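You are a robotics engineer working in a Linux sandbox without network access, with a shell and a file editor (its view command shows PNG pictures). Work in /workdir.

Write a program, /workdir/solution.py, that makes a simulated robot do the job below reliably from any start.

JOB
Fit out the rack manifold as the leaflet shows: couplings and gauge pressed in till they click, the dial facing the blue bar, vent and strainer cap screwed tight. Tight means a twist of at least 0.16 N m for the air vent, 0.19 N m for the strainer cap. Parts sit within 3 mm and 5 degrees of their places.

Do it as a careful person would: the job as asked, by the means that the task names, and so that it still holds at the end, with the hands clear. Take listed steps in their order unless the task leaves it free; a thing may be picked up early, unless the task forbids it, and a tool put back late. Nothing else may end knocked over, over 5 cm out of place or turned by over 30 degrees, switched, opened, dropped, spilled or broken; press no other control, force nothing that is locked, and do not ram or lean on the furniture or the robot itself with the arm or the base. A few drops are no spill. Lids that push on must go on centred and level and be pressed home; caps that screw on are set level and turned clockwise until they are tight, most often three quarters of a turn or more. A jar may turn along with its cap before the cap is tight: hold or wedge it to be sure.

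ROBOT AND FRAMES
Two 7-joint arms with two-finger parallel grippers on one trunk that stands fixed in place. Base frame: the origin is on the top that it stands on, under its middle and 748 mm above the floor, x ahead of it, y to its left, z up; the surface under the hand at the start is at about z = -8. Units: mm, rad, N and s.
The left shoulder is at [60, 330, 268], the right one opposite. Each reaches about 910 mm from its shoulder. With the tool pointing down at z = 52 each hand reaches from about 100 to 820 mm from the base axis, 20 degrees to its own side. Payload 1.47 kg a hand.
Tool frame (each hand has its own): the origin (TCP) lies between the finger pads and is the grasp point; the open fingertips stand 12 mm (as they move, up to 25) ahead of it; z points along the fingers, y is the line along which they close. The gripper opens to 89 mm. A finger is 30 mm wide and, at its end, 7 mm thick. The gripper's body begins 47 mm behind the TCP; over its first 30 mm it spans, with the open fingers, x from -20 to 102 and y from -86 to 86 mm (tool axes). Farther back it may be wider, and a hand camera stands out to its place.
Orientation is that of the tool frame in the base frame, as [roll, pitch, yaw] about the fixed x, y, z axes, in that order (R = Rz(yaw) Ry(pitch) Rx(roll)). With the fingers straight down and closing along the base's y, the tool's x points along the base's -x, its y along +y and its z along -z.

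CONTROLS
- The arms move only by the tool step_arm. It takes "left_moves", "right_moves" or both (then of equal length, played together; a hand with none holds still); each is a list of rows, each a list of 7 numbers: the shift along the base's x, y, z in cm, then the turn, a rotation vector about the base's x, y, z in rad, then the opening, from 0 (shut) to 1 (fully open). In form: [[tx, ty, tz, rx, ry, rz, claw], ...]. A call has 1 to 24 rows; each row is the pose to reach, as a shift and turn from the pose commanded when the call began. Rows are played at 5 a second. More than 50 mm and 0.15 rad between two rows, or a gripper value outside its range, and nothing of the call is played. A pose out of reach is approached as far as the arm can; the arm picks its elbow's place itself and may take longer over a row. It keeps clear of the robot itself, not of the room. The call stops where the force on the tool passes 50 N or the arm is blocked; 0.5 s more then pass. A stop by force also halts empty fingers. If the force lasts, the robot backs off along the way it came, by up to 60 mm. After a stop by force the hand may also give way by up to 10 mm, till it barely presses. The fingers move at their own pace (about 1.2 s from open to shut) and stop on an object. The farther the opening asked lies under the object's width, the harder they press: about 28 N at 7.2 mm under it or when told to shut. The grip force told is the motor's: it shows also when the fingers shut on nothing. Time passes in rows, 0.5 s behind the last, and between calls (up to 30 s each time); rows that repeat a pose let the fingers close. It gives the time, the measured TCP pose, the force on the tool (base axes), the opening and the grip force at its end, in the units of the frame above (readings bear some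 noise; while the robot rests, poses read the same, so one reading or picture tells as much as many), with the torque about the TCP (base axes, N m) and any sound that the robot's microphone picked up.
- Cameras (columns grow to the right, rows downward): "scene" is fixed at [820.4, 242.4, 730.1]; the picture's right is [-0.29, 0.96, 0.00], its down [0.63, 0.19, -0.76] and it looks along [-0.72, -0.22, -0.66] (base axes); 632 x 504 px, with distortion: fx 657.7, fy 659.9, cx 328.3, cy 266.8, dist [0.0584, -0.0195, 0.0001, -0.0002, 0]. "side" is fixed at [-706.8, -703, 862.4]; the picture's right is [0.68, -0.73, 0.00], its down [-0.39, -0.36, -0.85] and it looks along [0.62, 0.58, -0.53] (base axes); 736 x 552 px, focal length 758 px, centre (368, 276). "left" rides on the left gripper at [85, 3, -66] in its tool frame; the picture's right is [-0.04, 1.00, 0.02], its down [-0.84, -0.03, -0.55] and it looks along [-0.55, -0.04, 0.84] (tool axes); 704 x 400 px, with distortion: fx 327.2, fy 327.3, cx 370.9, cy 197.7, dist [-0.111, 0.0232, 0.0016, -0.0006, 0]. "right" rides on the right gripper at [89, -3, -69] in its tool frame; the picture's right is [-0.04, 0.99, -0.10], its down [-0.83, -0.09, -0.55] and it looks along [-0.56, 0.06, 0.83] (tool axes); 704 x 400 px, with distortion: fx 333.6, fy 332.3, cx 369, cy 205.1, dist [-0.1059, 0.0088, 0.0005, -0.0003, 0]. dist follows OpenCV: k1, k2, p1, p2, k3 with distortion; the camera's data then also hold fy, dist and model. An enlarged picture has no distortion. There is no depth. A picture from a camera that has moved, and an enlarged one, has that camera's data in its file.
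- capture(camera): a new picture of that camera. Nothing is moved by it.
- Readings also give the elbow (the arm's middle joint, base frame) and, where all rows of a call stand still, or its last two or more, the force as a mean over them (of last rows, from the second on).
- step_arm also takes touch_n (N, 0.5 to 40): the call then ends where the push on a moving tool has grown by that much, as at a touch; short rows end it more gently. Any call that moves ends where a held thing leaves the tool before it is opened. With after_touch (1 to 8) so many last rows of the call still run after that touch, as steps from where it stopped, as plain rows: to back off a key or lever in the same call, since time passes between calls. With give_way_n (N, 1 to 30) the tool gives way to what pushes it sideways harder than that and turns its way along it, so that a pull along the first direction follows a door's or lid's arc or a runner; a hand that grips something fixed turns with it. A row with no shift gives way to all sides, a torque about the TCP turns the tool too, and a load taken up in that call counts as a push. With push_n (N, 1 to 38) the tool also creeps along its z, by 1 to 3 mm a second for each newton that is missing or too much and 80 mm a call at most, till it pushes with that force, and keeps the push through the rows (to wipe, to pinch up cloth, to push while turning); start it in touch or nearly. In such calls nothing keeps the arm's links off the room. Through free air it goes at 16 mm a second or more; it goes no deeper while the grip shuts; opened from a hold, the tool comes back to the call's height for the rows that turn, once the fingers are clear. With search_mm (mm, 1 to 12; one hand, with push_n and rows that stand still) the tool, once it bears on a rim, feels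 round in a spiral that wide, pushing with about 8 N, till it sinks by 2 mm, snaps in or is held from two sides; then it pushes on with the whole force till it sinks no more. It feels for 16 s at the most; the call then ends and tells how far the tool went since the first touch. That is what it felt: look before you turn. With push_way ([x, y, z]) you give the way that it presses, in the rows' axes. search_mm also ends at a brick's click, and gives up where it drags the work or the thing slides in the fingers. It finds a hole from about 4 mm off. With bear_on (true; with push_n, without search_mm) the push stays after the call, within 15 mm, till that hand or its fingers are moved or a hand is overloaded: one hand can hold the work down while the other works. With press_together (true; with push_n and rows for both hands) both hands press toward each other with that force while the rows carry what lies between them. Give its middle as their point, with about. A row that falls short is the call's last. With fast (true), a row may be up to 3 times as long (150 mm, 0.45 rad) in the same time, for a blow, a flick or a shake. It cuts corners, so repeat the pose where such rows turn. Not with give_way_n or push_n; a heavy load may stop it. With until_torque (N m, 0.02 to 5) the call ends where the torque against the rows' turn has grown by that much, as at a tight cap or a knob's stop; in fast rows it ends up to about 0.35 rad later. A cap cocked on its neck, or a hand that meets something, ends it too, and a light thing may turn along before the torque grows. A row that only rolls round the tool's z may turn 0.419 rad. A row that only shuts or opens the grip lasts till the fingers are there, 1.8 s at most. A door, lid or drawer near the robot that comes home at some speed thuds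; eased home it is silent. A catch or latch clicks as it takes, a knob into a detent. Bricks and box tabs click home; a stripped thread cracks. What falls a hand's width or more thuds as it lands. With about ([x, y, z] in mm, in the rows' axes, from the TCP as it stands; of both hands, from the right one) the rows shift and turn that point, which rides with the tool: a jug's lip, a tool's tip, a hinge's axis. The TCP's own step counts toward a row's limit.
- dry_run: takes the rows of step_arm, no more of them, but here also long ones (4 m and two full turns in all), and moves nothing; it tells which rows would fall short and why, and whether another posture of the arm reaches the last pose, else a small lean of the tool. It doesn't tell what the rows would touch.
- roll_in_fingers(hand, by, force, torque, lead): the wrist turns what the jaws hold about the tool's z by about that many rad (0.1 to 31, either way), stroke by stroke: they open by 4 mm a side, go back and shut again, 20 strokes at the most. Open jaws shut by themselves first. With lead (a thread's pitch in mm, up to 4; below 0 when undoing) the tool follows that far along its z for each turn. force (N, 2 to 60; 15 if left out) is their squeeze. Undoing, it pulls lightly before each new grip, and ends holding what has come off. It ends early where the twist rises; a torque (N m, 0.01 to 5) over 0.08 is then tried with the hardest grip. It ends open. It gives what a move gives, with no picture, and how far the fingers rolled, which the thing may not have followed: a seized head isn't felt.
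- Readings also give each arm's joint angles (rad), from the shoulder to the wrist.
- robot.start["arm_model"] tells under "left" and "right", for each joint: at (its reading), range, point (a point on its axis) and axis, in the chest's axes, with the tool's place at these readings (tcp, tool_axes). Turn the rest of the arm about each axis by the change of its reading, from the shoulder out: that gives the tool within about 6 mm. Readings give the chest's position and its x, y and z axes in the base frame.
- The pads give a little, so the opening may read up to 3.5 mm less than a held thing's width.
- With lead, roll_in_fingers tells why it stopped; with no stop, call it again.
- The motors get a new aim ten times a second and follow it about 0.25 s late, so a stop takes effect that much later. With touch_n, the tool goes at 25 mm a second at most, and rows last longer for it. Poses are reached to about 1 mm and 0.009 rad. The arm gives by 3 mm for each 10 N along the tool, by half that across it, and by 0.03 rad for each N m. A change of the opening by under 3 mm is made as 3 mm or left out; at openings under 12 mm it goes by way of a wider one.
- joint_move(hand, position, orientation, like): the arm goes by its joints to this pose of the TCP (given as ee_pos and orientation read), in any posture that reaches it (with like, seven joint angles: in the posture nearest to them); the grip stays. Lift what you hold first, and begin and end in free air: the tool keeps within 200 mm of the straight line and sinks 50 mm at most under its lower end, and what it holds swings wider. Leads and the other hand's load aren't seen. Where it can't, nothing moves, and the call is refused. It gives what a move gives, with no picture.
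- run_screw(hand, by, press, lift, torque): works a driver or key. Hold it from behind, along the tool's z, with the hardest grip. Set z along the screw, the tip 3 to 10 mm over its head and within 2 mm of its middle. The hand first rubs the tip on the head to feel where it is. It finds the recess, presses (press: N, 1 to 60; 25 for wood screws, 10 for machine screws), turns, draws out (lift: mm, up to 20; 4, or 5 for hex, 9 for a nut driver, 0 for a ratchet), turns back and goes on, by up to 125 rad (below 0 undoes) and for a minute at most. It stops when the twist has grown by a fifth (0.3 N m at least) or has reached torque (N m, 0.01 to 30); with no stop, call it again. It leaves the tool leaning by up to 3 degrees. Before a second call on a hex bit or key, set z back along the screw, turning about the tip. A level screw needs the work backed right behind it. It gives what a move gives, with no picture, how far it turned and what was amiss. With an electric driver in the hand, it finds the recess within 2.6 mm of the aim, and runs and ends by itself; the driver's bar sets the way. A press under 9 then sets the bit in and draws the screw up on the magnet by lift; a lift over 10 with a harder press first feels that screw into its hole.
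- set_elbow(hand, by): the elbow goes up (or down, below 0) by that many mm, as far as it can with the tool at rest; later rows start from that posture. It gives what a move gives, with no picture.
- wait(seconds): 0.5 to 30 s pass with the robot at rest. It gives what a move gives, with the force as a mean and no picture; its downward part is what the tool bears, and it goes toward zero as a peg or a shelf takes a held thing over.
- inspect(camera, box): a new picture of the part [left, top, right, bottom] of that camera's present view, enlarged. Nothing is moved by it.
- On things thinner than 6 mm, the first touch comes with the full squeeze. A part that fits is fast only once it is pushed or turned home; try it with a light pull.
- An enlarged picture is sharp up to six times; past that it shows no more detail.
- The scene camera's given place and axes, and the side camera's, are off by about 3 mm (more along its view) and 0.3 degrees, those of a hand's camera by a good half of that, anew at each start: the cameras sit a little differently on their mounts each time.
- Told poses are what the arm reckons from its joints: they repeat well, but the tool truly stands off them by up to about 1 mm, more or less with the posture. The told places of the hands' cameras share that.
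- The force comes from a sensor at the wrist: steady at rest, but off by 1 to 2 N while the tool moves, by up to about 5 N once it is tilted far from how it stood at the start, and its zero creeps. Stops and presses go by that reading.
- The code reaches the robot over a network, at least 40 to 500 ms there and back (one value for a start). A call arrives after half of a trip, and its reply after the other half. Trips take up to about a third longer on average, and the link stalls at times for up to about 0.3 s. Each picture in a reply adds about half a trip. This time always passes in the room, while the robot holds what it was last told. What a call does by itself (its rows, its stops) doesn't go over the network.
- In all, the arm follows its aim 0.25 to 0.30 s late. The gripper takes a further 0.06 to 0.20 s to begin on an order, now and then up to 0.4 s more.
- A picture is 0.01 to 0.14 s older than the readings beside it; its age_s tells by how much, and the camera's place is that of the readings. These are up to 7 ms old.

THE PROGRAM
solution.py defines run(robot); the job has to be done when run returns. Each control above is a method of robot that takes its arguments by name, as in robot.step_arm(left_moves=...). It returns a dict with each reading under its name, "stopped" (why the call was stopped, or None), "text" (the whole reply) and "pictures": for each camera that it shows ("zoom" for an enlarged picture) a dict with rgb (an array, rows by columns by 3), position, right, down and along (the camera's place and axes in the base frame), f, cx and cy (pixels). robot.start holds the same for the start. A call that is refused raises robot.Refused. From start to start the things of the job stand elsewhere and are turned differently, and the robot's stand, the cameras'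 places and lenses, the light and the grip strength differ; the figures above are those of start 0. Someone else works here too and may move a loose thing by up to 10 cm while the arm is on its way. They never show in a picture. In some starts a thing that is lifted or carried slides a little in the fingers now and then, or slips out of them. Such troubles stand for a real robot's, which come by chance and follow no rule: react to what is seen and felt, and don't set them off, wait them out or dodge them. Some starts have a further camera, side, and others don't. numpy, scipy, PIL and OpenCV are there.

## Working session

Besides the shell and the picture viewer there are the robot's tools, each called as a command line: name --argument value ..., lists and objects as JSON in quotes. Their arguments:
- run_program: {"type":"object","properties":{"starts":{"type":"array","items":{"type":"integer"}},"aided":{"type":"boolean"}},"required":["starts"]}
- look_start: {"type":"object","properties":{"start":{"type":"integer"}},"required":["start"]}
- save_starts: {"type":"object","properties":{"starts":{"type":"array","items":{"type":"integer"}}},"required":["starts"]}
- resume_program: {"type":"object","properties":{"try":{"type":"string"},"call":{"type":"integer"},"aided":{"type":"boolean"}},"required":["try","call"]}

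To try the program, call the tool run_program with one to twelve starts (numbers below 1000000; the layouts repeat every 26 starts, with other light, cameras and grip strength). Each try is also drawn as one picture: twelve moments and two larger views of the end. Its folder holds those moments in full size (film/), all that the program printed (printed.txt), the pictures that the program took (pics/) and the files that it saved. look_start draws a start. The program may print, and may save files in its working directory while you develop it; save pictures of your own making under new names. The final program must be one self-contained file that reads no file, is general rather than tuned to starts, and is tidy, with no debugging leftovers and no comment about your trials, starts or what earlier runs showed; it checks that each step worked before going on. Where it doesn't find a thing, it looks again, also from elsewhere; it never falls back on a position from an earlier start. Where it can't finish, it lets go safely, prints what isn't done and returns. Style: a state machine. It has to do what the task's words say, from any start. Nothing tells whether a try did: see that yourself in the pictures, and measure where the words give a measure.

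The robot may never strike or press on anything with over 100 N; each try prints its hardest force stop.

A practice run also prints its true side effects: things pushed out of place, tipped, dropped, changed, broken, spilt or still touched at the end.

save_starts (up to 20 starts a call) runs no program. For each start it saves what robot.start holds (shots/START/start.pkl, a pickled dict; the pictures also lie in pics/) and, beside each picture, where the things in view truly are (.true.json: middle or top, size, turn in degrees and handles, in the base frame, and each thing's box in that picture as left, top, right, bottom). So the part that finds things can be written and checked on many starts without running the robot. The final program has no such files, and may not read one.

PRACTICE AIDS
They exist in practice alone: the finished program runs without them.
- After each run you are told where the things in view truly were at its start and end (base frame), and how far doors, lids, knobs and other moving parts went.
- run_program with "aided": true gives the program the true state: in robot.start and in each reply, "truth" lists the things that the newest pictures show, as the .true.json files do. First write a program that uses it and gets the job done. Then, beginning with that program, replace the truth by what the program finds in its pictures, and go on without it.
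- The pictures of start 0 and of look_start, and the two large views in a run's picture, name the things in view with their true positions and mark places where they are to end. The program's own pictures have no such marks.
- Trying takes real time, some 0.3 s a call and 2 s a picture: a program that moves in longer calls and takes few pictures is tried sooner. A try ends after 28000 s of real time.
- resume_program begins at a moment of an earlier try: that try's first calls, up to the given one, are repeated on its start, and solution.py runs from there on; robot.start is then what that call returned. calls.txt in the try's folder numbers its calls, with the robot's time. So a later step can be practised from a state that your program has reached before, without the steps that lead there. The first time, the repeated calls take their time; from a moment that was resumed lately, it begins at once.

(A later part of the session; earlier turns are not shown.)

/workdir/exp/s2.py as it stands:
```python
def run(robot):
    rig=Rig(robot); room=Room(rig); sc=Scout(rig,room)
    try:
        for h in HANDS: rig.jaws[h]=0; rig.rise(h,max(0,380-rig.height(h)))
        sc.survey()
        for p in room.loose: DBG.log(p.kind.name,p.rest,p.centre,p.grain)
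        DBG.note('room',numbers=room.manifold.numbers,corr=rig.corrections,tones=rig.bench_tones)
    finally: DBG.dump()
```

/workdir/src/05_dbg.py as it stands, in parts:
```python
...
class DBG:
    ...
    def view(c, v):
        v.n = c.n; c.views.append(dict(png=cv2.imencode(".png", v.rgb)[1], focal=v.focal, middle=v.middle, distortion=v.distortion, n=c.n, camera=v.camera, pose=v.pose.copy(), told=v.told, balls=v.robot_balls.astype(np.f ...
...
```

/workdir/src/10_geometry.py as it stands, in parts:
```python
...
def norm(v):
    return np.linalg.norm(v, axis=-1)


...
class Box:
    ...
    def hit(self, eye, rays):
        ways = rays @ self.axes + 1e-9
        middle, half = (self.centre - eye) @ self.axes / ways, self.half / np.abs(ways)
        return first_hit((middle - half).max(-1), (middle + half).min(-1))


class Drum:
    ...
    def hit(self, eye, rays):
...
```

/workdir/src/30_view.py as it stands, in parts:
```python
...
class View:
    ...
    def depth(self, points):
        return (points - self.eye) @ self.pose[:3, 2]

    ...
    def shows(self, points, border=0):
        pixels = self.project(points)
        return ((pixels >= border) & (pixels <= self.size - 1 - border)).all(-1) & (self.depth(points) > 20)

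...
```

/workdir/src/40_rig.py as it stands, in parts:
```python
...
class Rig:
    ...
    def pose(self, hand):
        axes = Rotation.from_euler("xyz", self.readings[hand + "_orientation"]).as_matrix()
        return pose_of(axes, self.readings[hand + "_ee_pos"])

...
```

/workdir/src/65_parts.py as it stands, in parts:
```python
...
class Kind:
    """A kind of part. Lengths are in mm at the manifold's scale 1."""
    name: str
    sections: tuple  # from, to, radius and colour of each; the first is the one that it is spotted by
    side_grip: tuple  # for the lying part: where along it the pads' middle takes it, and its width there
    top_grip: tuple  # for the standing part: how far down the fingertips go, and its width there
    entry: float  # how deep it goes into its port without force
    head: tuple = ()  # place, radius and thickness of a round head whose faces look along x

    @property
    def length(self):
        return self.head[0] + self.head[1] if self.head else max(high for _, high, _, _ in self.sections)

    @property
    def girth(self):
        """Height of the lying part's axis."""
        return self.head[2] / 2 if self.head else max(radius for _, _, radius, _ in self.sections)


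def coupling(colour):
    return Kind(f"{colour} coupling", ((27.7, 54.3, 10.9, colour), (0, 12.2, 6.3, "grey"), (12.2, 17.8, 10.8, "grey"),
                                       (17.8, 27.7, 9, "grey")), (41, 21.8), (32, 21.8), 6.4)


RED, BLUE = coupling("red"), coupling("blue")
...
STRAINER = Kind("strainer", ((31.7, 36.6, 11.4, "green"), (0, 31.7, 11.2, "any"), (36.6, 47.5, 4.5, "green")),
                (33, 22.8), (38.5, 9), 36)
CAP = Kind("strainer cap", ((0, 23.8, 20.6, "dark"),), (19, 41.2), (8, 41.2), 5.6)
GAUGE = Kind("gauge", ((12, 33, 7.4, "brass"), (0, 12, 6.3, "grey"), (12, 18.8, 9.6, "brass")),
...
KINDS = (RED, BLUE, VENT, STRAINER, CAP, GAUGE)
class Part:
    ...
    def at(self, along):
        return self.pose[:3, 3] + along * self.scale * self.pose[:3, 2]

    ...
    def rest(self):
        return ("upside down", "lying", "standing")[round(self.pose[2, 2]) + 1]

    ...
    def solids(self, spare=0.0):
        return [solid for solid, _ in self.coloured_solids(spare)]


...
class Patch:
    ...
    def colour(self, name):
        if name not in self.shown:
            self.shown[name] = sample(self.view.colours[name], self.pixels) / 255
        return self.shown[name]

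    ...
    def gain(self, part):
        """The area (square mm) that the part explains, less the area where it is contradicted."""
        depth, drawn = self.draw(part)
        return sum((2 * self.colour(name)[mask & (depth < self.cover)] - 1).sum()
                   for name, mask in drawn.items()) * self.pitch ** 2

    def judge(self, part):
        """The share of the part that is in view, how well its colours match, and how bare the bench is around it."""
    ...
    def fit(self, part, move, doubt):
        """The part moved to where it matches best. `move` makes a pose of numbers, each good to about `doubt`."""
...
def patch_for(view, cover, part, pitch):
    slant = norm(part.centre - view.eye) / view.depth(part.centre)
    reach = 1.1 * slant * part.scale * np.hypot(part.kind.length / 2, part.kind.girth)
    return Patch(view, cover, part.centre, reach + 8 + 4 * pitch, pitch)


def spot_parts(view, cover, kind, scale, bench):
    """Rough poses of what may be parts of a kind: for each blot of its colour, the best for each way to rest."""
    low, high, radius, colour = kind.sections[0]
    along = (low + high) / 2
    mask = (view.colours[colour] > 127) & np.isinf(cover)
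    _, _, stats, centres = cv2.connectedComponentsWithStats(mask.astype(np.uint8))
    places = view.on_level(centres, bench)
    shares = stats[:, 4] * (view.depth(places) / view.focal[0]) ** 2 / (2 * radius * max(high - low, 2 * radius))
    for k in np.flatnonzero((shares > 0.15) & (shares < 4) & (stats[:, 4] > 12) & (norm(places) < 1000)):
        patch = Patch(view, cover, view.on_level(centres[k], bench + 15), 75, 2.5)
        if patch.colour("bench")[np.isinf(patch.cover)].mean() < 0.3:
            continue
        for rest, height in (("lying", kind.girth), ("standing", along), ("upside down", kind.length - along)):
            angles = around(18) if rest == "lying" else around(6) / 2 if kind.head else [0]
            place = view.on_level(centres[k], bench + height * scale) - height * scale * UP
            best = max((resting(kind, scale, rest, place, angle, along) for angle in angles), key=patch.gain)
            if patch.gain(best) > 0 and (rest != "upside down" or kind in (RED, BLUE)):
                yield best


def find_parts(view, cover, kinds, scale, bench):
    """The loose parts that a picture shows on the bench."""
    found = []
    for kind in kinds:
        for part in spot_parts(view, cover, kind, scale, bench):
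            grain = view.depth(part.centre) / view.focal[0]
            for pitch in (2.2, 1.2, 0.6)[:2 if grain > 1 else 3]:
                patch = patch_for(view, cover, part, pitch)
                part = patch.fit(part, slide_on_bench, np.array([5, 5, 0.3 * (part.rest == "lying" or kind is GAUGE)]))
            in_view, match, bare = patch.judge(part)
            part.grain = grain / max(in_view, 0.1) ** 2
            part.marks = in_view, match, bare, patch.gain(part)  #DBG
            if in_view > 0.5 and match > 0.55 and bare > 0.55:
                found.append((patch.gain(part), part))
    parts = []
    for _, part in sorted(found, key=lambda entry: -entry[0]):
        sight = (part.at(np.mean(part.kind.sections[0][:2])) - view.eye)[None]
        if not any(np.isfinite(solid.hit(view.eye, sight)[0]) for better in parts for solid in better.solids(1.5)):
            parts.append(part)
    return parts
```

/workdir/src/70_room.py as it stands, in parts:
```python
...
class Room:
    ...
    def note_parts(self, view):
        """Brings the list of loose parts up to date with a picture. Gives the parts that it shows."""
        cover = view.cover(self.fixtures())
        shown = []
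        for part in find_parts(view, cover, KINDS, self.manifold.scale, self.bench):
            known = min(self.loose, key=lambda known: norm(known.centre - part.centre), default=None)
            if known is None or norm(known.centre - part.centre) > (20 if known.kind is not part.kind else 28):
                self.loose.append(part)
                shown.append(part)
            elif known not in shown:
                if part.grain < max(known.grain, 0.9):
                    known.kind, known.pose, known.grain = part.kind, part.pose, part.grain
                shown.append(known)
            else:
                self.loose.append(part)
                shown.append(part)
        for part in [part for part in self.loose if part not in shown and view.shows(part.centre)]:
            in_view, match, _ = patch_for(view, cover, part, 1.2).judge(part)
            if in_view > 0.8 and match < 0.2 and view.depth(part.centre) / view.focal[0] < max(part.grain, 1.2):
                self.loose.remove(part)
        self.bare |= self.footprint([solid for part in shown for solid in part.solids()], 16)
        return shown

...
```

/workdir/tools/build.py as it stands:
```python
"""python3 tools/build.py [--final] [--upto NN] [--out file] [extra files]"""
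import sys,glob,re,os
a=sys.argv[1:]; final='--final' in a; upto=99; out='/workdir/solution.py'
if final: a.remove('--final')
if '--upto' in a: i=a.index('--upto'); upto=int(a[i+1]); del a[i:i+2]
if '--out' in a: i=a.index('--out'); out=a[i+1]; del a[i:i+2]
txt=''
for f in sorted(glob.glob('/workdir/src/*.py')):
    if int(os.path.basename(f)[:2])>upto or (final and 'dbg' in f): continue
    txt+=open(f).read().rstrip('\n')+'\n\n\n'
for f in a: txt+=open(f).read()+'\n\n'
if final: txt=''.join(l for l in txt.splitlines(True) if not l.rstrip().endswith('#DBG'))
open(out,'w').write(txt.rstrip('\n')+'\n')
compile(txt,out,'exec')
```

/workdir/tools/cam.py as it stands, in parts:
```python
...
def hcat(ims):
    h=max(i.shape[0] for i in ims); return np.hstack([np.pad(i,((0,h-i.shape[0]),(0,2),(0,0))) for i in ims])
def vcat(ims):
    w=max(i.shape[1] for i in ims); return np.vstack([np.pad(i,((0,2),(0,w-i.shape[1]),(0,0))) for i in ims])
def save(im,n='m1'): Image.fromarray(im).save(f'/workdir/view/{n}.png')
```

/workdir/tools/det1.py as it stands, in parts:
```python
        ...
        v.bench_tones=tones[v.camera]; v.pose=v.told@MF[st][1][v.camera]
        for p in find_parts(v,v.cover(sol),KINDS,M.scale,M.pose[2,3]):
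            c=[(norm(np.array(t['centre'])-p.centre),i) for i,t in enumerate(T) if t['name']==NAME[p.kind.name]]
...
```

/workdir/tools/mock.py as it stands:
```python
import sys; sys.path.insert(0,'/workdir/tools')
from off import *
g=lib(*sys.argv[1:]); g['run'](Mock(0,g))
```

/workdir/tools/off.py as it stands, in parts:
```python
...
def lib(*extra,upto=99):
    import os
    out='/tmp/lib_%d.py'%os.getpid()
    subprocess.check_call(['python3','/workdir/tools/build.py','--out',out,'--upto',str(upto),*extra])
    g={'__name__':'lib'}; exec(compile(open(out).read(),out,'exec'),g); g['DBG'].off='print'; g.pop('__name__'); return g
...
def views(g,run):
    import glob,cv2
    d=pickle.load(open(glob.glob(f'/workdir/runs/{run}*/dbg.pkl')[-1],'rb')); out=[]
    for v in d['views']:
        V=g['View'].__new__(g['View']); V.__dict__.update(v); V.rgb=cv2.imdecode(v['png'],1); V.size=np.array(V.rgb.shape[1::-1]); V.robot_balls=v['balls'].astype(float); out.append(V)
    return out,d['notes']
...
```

```bash
cd /workdir && python3 - <<'E'
p='src/65_parts.py'; s=open(p).read()
s=s.replace('''        return sum((2 * self.colour(name)[mask & (depth < self.cover)] - 1).sum()
                   for name, mask in drawn.items()) * self.pitch ** 2
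''','''        return sum((2 * self.colour(name)[mask & (depth < self.cover)] - 1).sum() * (0.3 if name == "any" else 1)
                   for name, mask in drawn.items()) * self.pitch ** 2
''')
a=s.index('def find_parts')
s=s[:a]+'''def confirm_parts(view, cover, guesses):
    """Fits guesses, each a part and a weight, to a picture. Gives the best of those that it bears out."""
    found = []
    for part, weight in guesses:
        grain = view.depth(part.centre) / view.focal[0]
        doubt = np.array([5, 5, 0.3 if part.rest == "lying" or part.kind.head else 0])
        for pitch in (2.2, 1.2, 0.6)[:2 if grain > 1 else 3]:
            patch = patch_for(view, cover, part, pitch)
            part = patch.fit(part, slide_on_bench, doubt)
        in_view, match, bare = patch.judge(part)
        part.marks = in_view, match, bare, patch.gain(part)  #DBG
        if in_view > 0.45 and match > 0.55 and bare > 0.65 and patch.gain(part) > 100:
            part.grain = grain / in_view ** 2
            found.append((weight * patch.gain(part), part))
    parts = []
    for _, part in sorted(found, key=lambda entry: -entry[0]):
        sights = np.array([part.centre, part.at(np.mean(part.kind.sections[0][:2]))]) - view.eye
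        if not any(np.isfinite(solid.hit(view.eye, sights)).any() for better in parts for solid in better.solids(1.5)):
            parts.append(part)
    return parts
'''
s=s.replace('''            if patch.gain(best) > 0 and (rest != "upside down" or kind in (RED, BLUE)):
                yield best
''','''            if patch.gain(best) > 0:
                yield best, 1.0 if rest == kind.rests[0] else 0.75
''')
s=s.replace('''        for rest, height in (("lying", kind.girth), ("standing", along), ("upside down", kind.length - along)):
''','''        for rest in kind.rests:
            height = {"lying": kind.girth, "standing": along, "upside down": kind.length - along}[rest]
''')
s=s.replace('''    """Rough poses of what may be parts of a kind: for each blot of its colour, the best for each way to rest."""''','''    """Weighted guesses at parts of a kind: for each blot of its colour, the best pose for each way to rest."""''')
s=s.replace('''    head: tuple = ()  #''','''    rests: tuple = ("lying", "standing")  # how it can rest on the bench, the likeliest first
    head: tuple = ()  #''')
s=s.replace('(41, 21.8), (32, 21.8), 6.4)','(41, 21.8), (32, 21.8), 6.4,\n                ("lying", "standing", "upside down"))')
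s=s.replace('(38.5, 9), 36)','(38.5, 9), 36, ("standing", "lying"))').replace('(8, 41.2), 5.6)','(8, 41.2), 5.6, ("standing", "lying"))')
open(p,'w').write(s)

p='src/70_room.py'; s=open(p).read()
a=s.index('        shown = []\n'); b=s.index('        for part in [part for part in self.loose if part not in shown')
s=s[:a]+'''        expected = [part for part in self.loose if view.shows(part.centre)]
        guesses = [(part, 1.1) for part in expected]
        guesses += [guess for kind in KINDS for guess in spot_parts(view, cover, kind, self.manifold.scale, self.bench)
                    if norm(guess[0].centre - self.manifold.pose[:3, 3]) < 700]
        shown = []
        for part in confirm_parts(view, cover, guesses):
            same = [known for known in self.loose if known not in shown
                    and norm(known.centre - part.centre) < (32 if known.kind is part.kind else 20)]
            if not same:
                self.loose.append(part)
            known = min(same, key=lambda known: norm(known.centre - part.centre), default=part)
            if part.grain < max(known.grain, 1.2):
                known.kind, known.pose, known.grain = part.kind, part.pose, part.grain
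                known.marks = part.marks  #DBG
            shown.append(known)
'''+s[b:]
s=s.replace("[part for part in self.loose if part not in shown and view.shows(part.centre)]:","(part for part in expected if part not in shown):")
open(p,'w').write(s)
E
sed -i 's/for p in find_parts(v,v.cover(sol),KINDS,M.scale,M.pose\[2,3\]):/cov=v.cover(sol)\n        for p in confirm_parts(v,cov,[x for K in KINDS for x in spot_parts(v,cov,K,M.scale,M.pose[2,3])]):/' tools/det1.py
python3 tools/det1.py 2>&1 | grep FP | cut -c1-200 | head -40; time python3 tools/mock.py exp/s2.py | cut -c1-150 | grep -v '^  \.' | tail -30
```

```text
   FP 2 le gauge lying [ 301. -459.   -0.] 37 [   0.88    0.58    0.89 1000.07]
   FP 4 le blue coupling standing [189. 157.  17.] 24 [  0.91   0.9    1.   370.04]
   FP 2 le strainer cap lying [321.  85.  13.] 10 [  0.49   0.78   0.98 358.06]
   FP 11 ri gauge lying [562. 231.   9.] 691 [  0.76   0.69   0.8  628.88]
   FP 8 ri gauge lying [-581. -430.    7.] 995 [   0.88    0.83    0.71 1349.92]
   FP 8 ri gauge lying [-500. -515.    7.] 995 [   1.      0.59    0.69 1324.94]
   FP 10 ri gauge standing [185. 252.  36.] 50 [  1.     0.8    0.76 647.32]
   FP 11 ri gauge lying [ 96. 473.   7.] 272 [  0.52   0.64   0.93 469.67]
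   FP 1 ri blue coupling lying [395. -77.  13.] 14 [  0.79   0.71   0.73 552.8 ]
   FP 9 ri blue coupling lying [384. -76.  13.] 18 [  0.55   0.57   0.8  142.02]
   FP 4 le gauge lying [ 423. -294.    8.] 704 [  0.86   0.55   0.67 922.55]
   FP 6 le red coupling standing [516. 486.  26.] 21 [  0.48   0.88   0.88 195.77]
   FP 8 ri strainer cap standing [-506. -467.    9.] 708 [   0.99    0.72    0.89 1000.65]
   FP 4 le air vent standing [ 465. -170.   22.] 17 [  1.     0.61   0.8  229.71]
   FP 11 ri air vent standing [ 462. -173.   22.] 15 [  1.     0.77   0.89 516.75]
   FP 4 le gauge lying [432. 545.   9.] 847 [   0.82    0.9     0.68 1416.59]
   FP 5 le gauge standing [ 425. -357.   39.] 259 [   1.      0.87    0.72 1278.71]
   FP 5 le air vent standing [ 807. -614.   25.] 473 [  0.52   0.57   0.71 138.12]
   FP 8 ri gauge lying [ 468. -855.    9.] 653 [   0.85    0.77    0.68 1018.49]
view scene 12.0 [217.61 -85.57  -8.8   -1.48   1.03]
view right 0.0 None
view left 0.0 None
view side 7.0 [228.33 -87.93  -8.43  -1.47   1.02]
view right 0.0 None
view right 0.0 None
view left 0.0 None
view left 0.0 None
manifold [219.01 -84.48  -7.13 -84.81 102.25] {'left': array([-0., -0.,  0.]), 'right': array([0., 0., 0.]), 'scene': array([-0.  ,  0.  ,  0.04]), 's
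leaflet 436.0 152.0
manifold [220.58 -83.63  -5.21 -84.81 101.99] {'left': array([-0., -0., -0.]), 'right': array([ 0., -0.,  0.]), 'scene': array([-0.  ,  0.  ,  0.04]),
strainer cap standing [ 292.35 -417.67    5.04] 1.390904821285936
red coupling lying [319.9  246.5    4.02] 1.10933557634797
real	0m10.207s
user	0m10.135s
sys	0m0.372s
```

```bash
cd /workdir && python3 tools/build.py exp/s2.py
```

```text
(no output)
```

run_program --starts '[130,136,141]' --aided true

```text
start 130: the program ran to its end; ended at 85 s after 45 calls; force stops 0; side effects: none; picture: runs/026_start130/film.png
truly, at the start (base frame, mm): mesh strainer middle [165.0, -204.0, 16.0], turned 114.0 degrees; blue port coupling middle [120.0, 71.0, 3.0], turned 153.0 degrees; blue port coupling middle [263.0, 164.0, 3.0], turned 79.0 degrees; blue port coupling middle [106.0, -14.0, 3.0], turned 46.0 degrees; red port coupling middle [318.0, 253.0, 3.0], turned 46.0 degrees; red port coupling middle [269.0, 379.0, 3.0], turned 96.0 degrees; red port coupling middle [39.0, 236.0, 3.0], turned 109.0 degrees; strainer cap middle [97.0, -213.0, 4.0], turned -113.0 degrees; air vent middle [200.0, -343.0, 5.0], turned -55.0 degrees; push-in gauge middle [62.0, -134.0, 2.0], turned -7.0 degrees; manifold leaflet middle [481.0, -8.0, 128.0], turned -95.0 degrees; thread tape roll middle [577.0, 299.0, -1.0], turned -106.0 degrees; parts carton middle [515.0, 495.0, 39.0], turned -54.0 degrees
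truly, at the end (base frame, mm): mesh strainer middle [165.0, -204.0, 16.0], turned 114.0 degrees; blue port coupling middle [120.0, 71.0, 3.0], turned 153.0 degrees; blue port coupling middle [263.0, 164.0, 3.0], turned 79.0 degrees; blue port coupling middle [106.0, -14.0, 3.0], turned 46.0 degrees; red port coupling middle [318.0, 253.0, 3.0], turned 46.0 degrees; red port coupling middle [269.0, 379.0, 3.0], turned 96.0 degrees; red port coupling middle [39.0, 236.0, 3.0], turned 109.0 degrees; strainer cap middle [97.0, -213.0, 4.0], turned -113.0 degrees; air vent middle [200.0, -343.0, 5.0], turned -55.0 degrees; push-in gauge middle [62.0, -134.0, 2.0], turned -7.0 degrees; manifold leaflet middle [481.0, -8.0, 128.0], turned -95.0 degrees

start 136: the program ran to its end; ended at 61 s after 39 calls; force stops 0; side effects: none; picture: runs/026_start136/film.png
truly, at the start (base frame, mm): mesh strainer middle [334.0, -57.0, 18.0], turned -132.0 degrees; blue port coupling middle [606.0, 111.0, 4.0], turned 4.0 degrees; blue port coupling middle [584.0, 214.0, 4.0], turned 148.0 degrees; blue port coupling middle [429.0, 101.0, 4.0], turned 26.0 degrees; red port coupling middle [750.0, -104.0, 4.0], turned -15.0 degrees; red port coupling middle [869.0, 115.0, 4.0], turned -79.0 degrees; red port coupling middle [770.0, 123.0, 4.0], turned 119.0 degrees; strainer cap middle [315.0, 82.0, 5.0], turned -46.0 degrees; air vent middle [552.0, -109.0, 7.0], turned -76.0 degrees; push-in gauge middle [315.0, 198.0, 4.0], turned -115.0 degrees; manifold leaflet middle [582.0, -261.0, 117.0], turned 178.0 degrees
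truly, at the end (base frame, mm): mesh strainer middle [334.0, -57.0, 18.0], turned -132.0 degrees; blue port coupling middle [606.0, 111.0, 4.0], turned 4.0 degrees; blue port coupling middle [584.0, 214.0, 4.0], turned 148.0 degrees; blue port coupling middle [429.0, 101.0, 4.0], turned 26.0 degrees; red port coupling middle [750.0, -104.0, 4.0], turned -15.0 degrees; red port coupling middle [869.0, 115.0, 4.0], turned -79.0 degrees; red port coupling middle [770.0, 123.0, 4.0], turned 119.0 degrees; strainer cap middle [315.0, 82.0, 5.0], turned -46.0 degrees; air vent middle [552.0, -109.0, 7.0], turned -76.0 degrees; push-in gauge middle [315.0, 198.0, 4.0], turned -115.0 degrees; manifold leaflet middle [582.0, -261.0, 117.0], turned 178.0 degrees

start 141: the program ran to its end; ended at 76 s after 45 calls; force stops 0; side effects: none; picture: runs/026_start141/film.png
truly, at the start (base frame, mm): mesh strainer middle [198.0, -432.0, 24.0], turned 139.0 degrees; blue port coupling middle [290.0, -80.0, 27.0], turned 110.0 degrees; blue port coupling middle [44.0, 88.0, 11.0], turned 30.0 degrees; blue port coupling middle [404.0, -36.0, 11.0], turned -135.0 degrees; red port coupling middle [142.0, 91.0, 11.0], turned -85.0 degrees; red port coupling middle [122.0, -220.0, 11.0], turned -6.0 degrees; red port coupling middle [447.0, 92.0, 11.0], turned -146.0 degrees; strainer cap middle [83.0, -547.0, 12.0], turned 15.0 degrees; air vent middle [419.0, -349.0, 13.0], turned 34.0 degrees; push-in gauge middle [338.0, -423.0, 39.0], turned 5.0 degrees; manifold leaflet middle [572.0, -234.0, 127.0], turned -85.0 degrees; thread tape roll middle [592.0, 151.0, 7.0], turned -84.0 degrees; parts carton middle [582.0, 281.0, 44.0], turned -60.0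 degrees
truly, at the end (base frame, mm): mesh strainer middle [198.0, -432.0, 24.0], turned 139.0 degrees; blue port coupling middle [290.0, -80.0, 27.0], turned 110.0 degrees; blue port coupling middle [44.0, 88.0, 11.0], turned 30.0 degrees; blue port coupling middle [404.0, -36.0, 11.0], turned -135.0 degrees; red port coupling middle [142.0, 91.0, 11.0], turned -85.0 degrees; red port coupling middle [122.0, -220.0, 11.0], turned -6.0 degrees; red port coupling middle [447.0, 92.0, 11.0], turned -146.0 degrees; strainer cap middle [83.0, -547.0, 12.0], turned 15.0 degrees; air vent middle [419.0, -349.0, 13.0], turned 34.0 degrees; push-in gauge middle [338.0, -423.0, 39.0], turned 5.0 degrees; manifold leaflet middle [572.0, -234.0, 127.0], turned -85.0 degrees
```

```bash
cd /workdir; for s in 130 136 141; do grep -v '   \. ' runs/026_start$s/log.txt | cut -c1-220; done; tail -3 runs/026_start130/printed.txt
```

```text
[3 2s cpu1 real3] view scene 12.0 [222.13 -84.69  -8.11  -1.47   1.02]
[4 2s cpu1 real4] view right 0.0 None
[5 2s cpu1 real5] view left 0.0 None
[6 2s cpu1 real6] view side 0.0 None
[10 13s cpu2 real13] view right 12.0 [221.31 -82.6   -7.75  -1.47   1.01]
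[12 15s cpu2 real15] view right 12.0 [220.04 -83.64  -7.73  -1.47   1.01]
[17 26s cpu2 real23] view left 12.0 [223.69 -85.95  -8.05  -1.48   1.02]
[19 29s cpu2 real25] view left 0.0 None
[19 29s cpu3 real26] manifold [222.47 -84.57  -7.69 -84.4  101.3 ] {'left': array([ 0.56, -0.2 ,  1.07]), 'right': array([ 1.21, -0.14, -1.04]), 'scene': array([ 0.11, -0.27,  0.66]), 'side': array([-0.,  0., -0.])}
[19 29s cpu4 real27] leaflet 428.0 148.0
[33 60s cpu7 real53] posture off [ 0.7  -0.01 -0.69  0.01 -0.01 -0.01  0.01] [-0.59 -0.01  0.05  1.54  0.07  1.54 -0.57]
[45 84s cpu9 real74] manifold [222.82 -84.73  -8.04 -84.35 101.5 ] {'left': array([ 0.49, -0.35, -0.37]), 'right': array([ 1.14,  0.7 , -2.27]), 'scene': array([ 0.04, -0.15, -0.28]), 'side': array([-0., -0.,  0.])}
[45 84s cpu24 real88] red coupling lying [314.9  249.6    3.36] 0.88
[45 84s cpu24 real88] strainer cap standing [  97.33 -211.65    4.37] 0.75
[45 84s cpu24 real88] gauge lying [  60.74 -134.23    2.85] 0.89
[45 84s cpu24 real88] air vent lying [ 201.08 -344.23    5.69] 0.93
[45 84s cpu24 real88] blue coupling lying [104.99 -13.68   3.36] 0.78
[45 84s cpu24 real88] blue coupling lying [118.25  70.85   3.36] 0.87
[45 84s cpu24 real88] strainer standing [ 164.35 -204.     16.37] 0.63
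[45 84s cpu24 real88] blue coupling lying [260.92 163.19   3.36] 0.64
[45 84s cpu24 real88] red coupling lying [ 38.07 234.61   3.36] 1.43
[45 84s cpu24 real88] red coupling lying [267.45 377.23   3.36] 1.6
[3 2s cpu1 real2] view scene 11.98 [523.88  -6.33  -9.33   3.11   1.04]
[4 2s cpu1 real4] view right 11.52 [533.69  -8.67  -9.1    3.11   1.03]
[5 2s cpu1 real4] view left 12.0 [532.25 -14.25  -8.69   3.11   1.03]
[6 2s cpu2 real5] view side 11.83 [527.43 -14.21  -8.92   3.11   1.03]
[10 12s cpu2 real12] view right 7.0 [534.27 -10.74  -9.3    3.11   1.04]
[12 14s cpu2 real14] view right 12.0 [535.57 -10.79  -9.15   3.11   1.04]
[14 16s cpu2 real16] view right 12.0 [535.85  -9.35  -9.43   3.11   1.04]
[16 18s cpu3 real18] view right 0.0 None
[16 18s cpu3 real18] manifold [534.4  -11.1   -7.39 178.03 103.06] {'left': array([ 1.39,  0.75, -1.34]), 'right': array([-0.42,  1.23,  1.59]), 'scene': array([-0., -0.,  0.]), 'side': array([-0.  ,  0.12,  0.03])}
[16 18s cpu4 real19] leaflet 384.0 156.0
[28 42s cpu9 real42] posture off [ 0.39 -0.   -0.4   0.    0.01 -0.   -0.  ] [-0.86  0.    0.04  1.59  0.02  1.51 -0.8 ]
[39 61s cpu11 real58] manifold [534.03 -11.28  -6.81 178.06 103.05] {'left': array([ 2.35,  1.32, -1.13]), 'right': array([-0.94,  1.73,  1.  ]), 'scene': array([-0., -0., -0.]), 'side': array([-0.  ,  0.1 ,  0.05])}
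[39 61s cpu25 real73] gauge lying [316.12 196.98   3.33] 0.9
[39 61s cpu25 real73] strainer cap standing [318.37  81.51   4.88] 1.01
[39 61s cpu25 real73] air vent lying [ 553.06 -112.85    6.22] 0.97
[39 61s cpu25 real73] blue coupling lying [586.09 215.14   3.85] 0.77
[39 61s cpu25 real73] blue coupling lying [428.91 101.27   3.85] 0.74
[39 61s cpu25 real73] blue coupling lying [606.41 111.94   3.85] 0.89
[39 61s cpu25 real73] red coupling lying [771.87 123.56   3.85] 1.02
[39 61s cpu25 real73] strainer standing [334.07 -58.12  17.09] 1.01
[39 61s cpu25 real73] red coupling lying [ 751.13 -104.28    3.85] 0.78
[39 61s cpu25 real73] red coupling lying [871.36 117.04   3.85] 1.12
[39 61s cpu25 real73] strainer cap lying [-181.16 -140.46   14.41] 5.64
[39 61s cpu25 real73] red coupling lying [719.93 -93.57   4.42] 3.13
[3 3s cpu1 real3] view scene 12.0 [ 285.96 -205.06  -10.38   -1.54    1.06]
[4 3s cpu1 real4] view right 0.0 None
[5 3s cpu1 real4] view left 0.0 None
[6 3s cpu2 real5] view side 12.0 [ 301.71 -211.35   -9.63   -1.54    1.04]
[10 12s cpu2 real12] view right 7.0 [ 296.61 -201.11  -10.37   -1.54    1.06]
[12 15s cpu2 real14] view right 0.0 None
[14 17s cpu2 real17] view right 12.0 [ 292.94 -208.96  -10.32   -1.54    1.05]
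[19 29s cpu3 real25] view left 8.0 [ 294.03 -215.55  -10.14   -1.54    1.05]
[19 29s cpu3 real25] manifold [ 294.34 -208.98   -1.79  -88.18  103.78] {'left': array([ 0.12,  0.17, -0.17]), 'right': array([ 0.37, -1.02, -0.2 ]), 'scene': array([0.74, 0.15, 2.41]), 'side': array([0., 0., 0.])}
[19 29s cpu4 real26] leaflet 404.0 180.0
[45 76s cpu8 real66] manifold [ 293.83 -209.04    0.17  -88.22  103.54] {'left': array([-0.07,  0.74, -4.17]), 'right': array([ 0.23, -0.66, -0.39]), 'scene': array([ 0.84, -0.51,  2.72]), 'side': array([-0., -0., -0.])}
[45 76s cpu16 real74] air vent lying [ 422.71 -349.02   11.91] 0.86
[45 76s cpu16 real74] blue coupling lying [407.14 -33.34   9.52] 0.8
[45 76s cpu16 real74] red coupling lying [447.75  96.27   9.52] 0.98
[45 76s cpu16 real74] strainer cap standing [  84.08 -545.22   10.56] 1.54
[45 76s cpu16 real74] red coupling lying [ 121.36 -218.81    9.52] 0.73
[45 76s cpu16 real74] strainer standing [ 198.58 -431.66   22.86] 0.91
[45 76s cpu16 real74] red coupling lying [142.63  91.26   9.52] 1.46
[45 76s cpu16 real74] blue coupling lying [44.17 88.65  9.52] 1.46
[45 76s cpu16 real74] blue coupling upside down [295.53 -38.81  28.28] 1.95
```

```bash
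cd /workdir && rm -f view/* && cat > tools/sv.py <<'E'
import sys; sys.path.insert(0,'/workdir/tools')
from off import *; from cam import *
g=lib()
vs,_=views(g,sys.argv[1])
h=[v for v in vs if v.camera in('left','right')]
if len(sys.argv)>2: h=[v for v in vs if v.n in map(int,sys.argv[2].split(','))]
k=float(sys.argv[3]) if len(sys.argv)>3 else .55
ims=[]
for v in h:
    im=cv2.resize(v.rgb,None,fx=k,fy=k,interpolation=cv2.INTER_AREA); cv2.putText(im,'%d %s'%(v.n,v.camera),(3,14),0,.5,(255,255,0),1); ims.append(im)
n=max(1,int(1600/(704*k)))
save(vcat([hcat(ims[i:i+n]) for i in range(0,len(ims),n)]))
E
python3 tools/sv.py 026_start141
```

```text
(no output)
```

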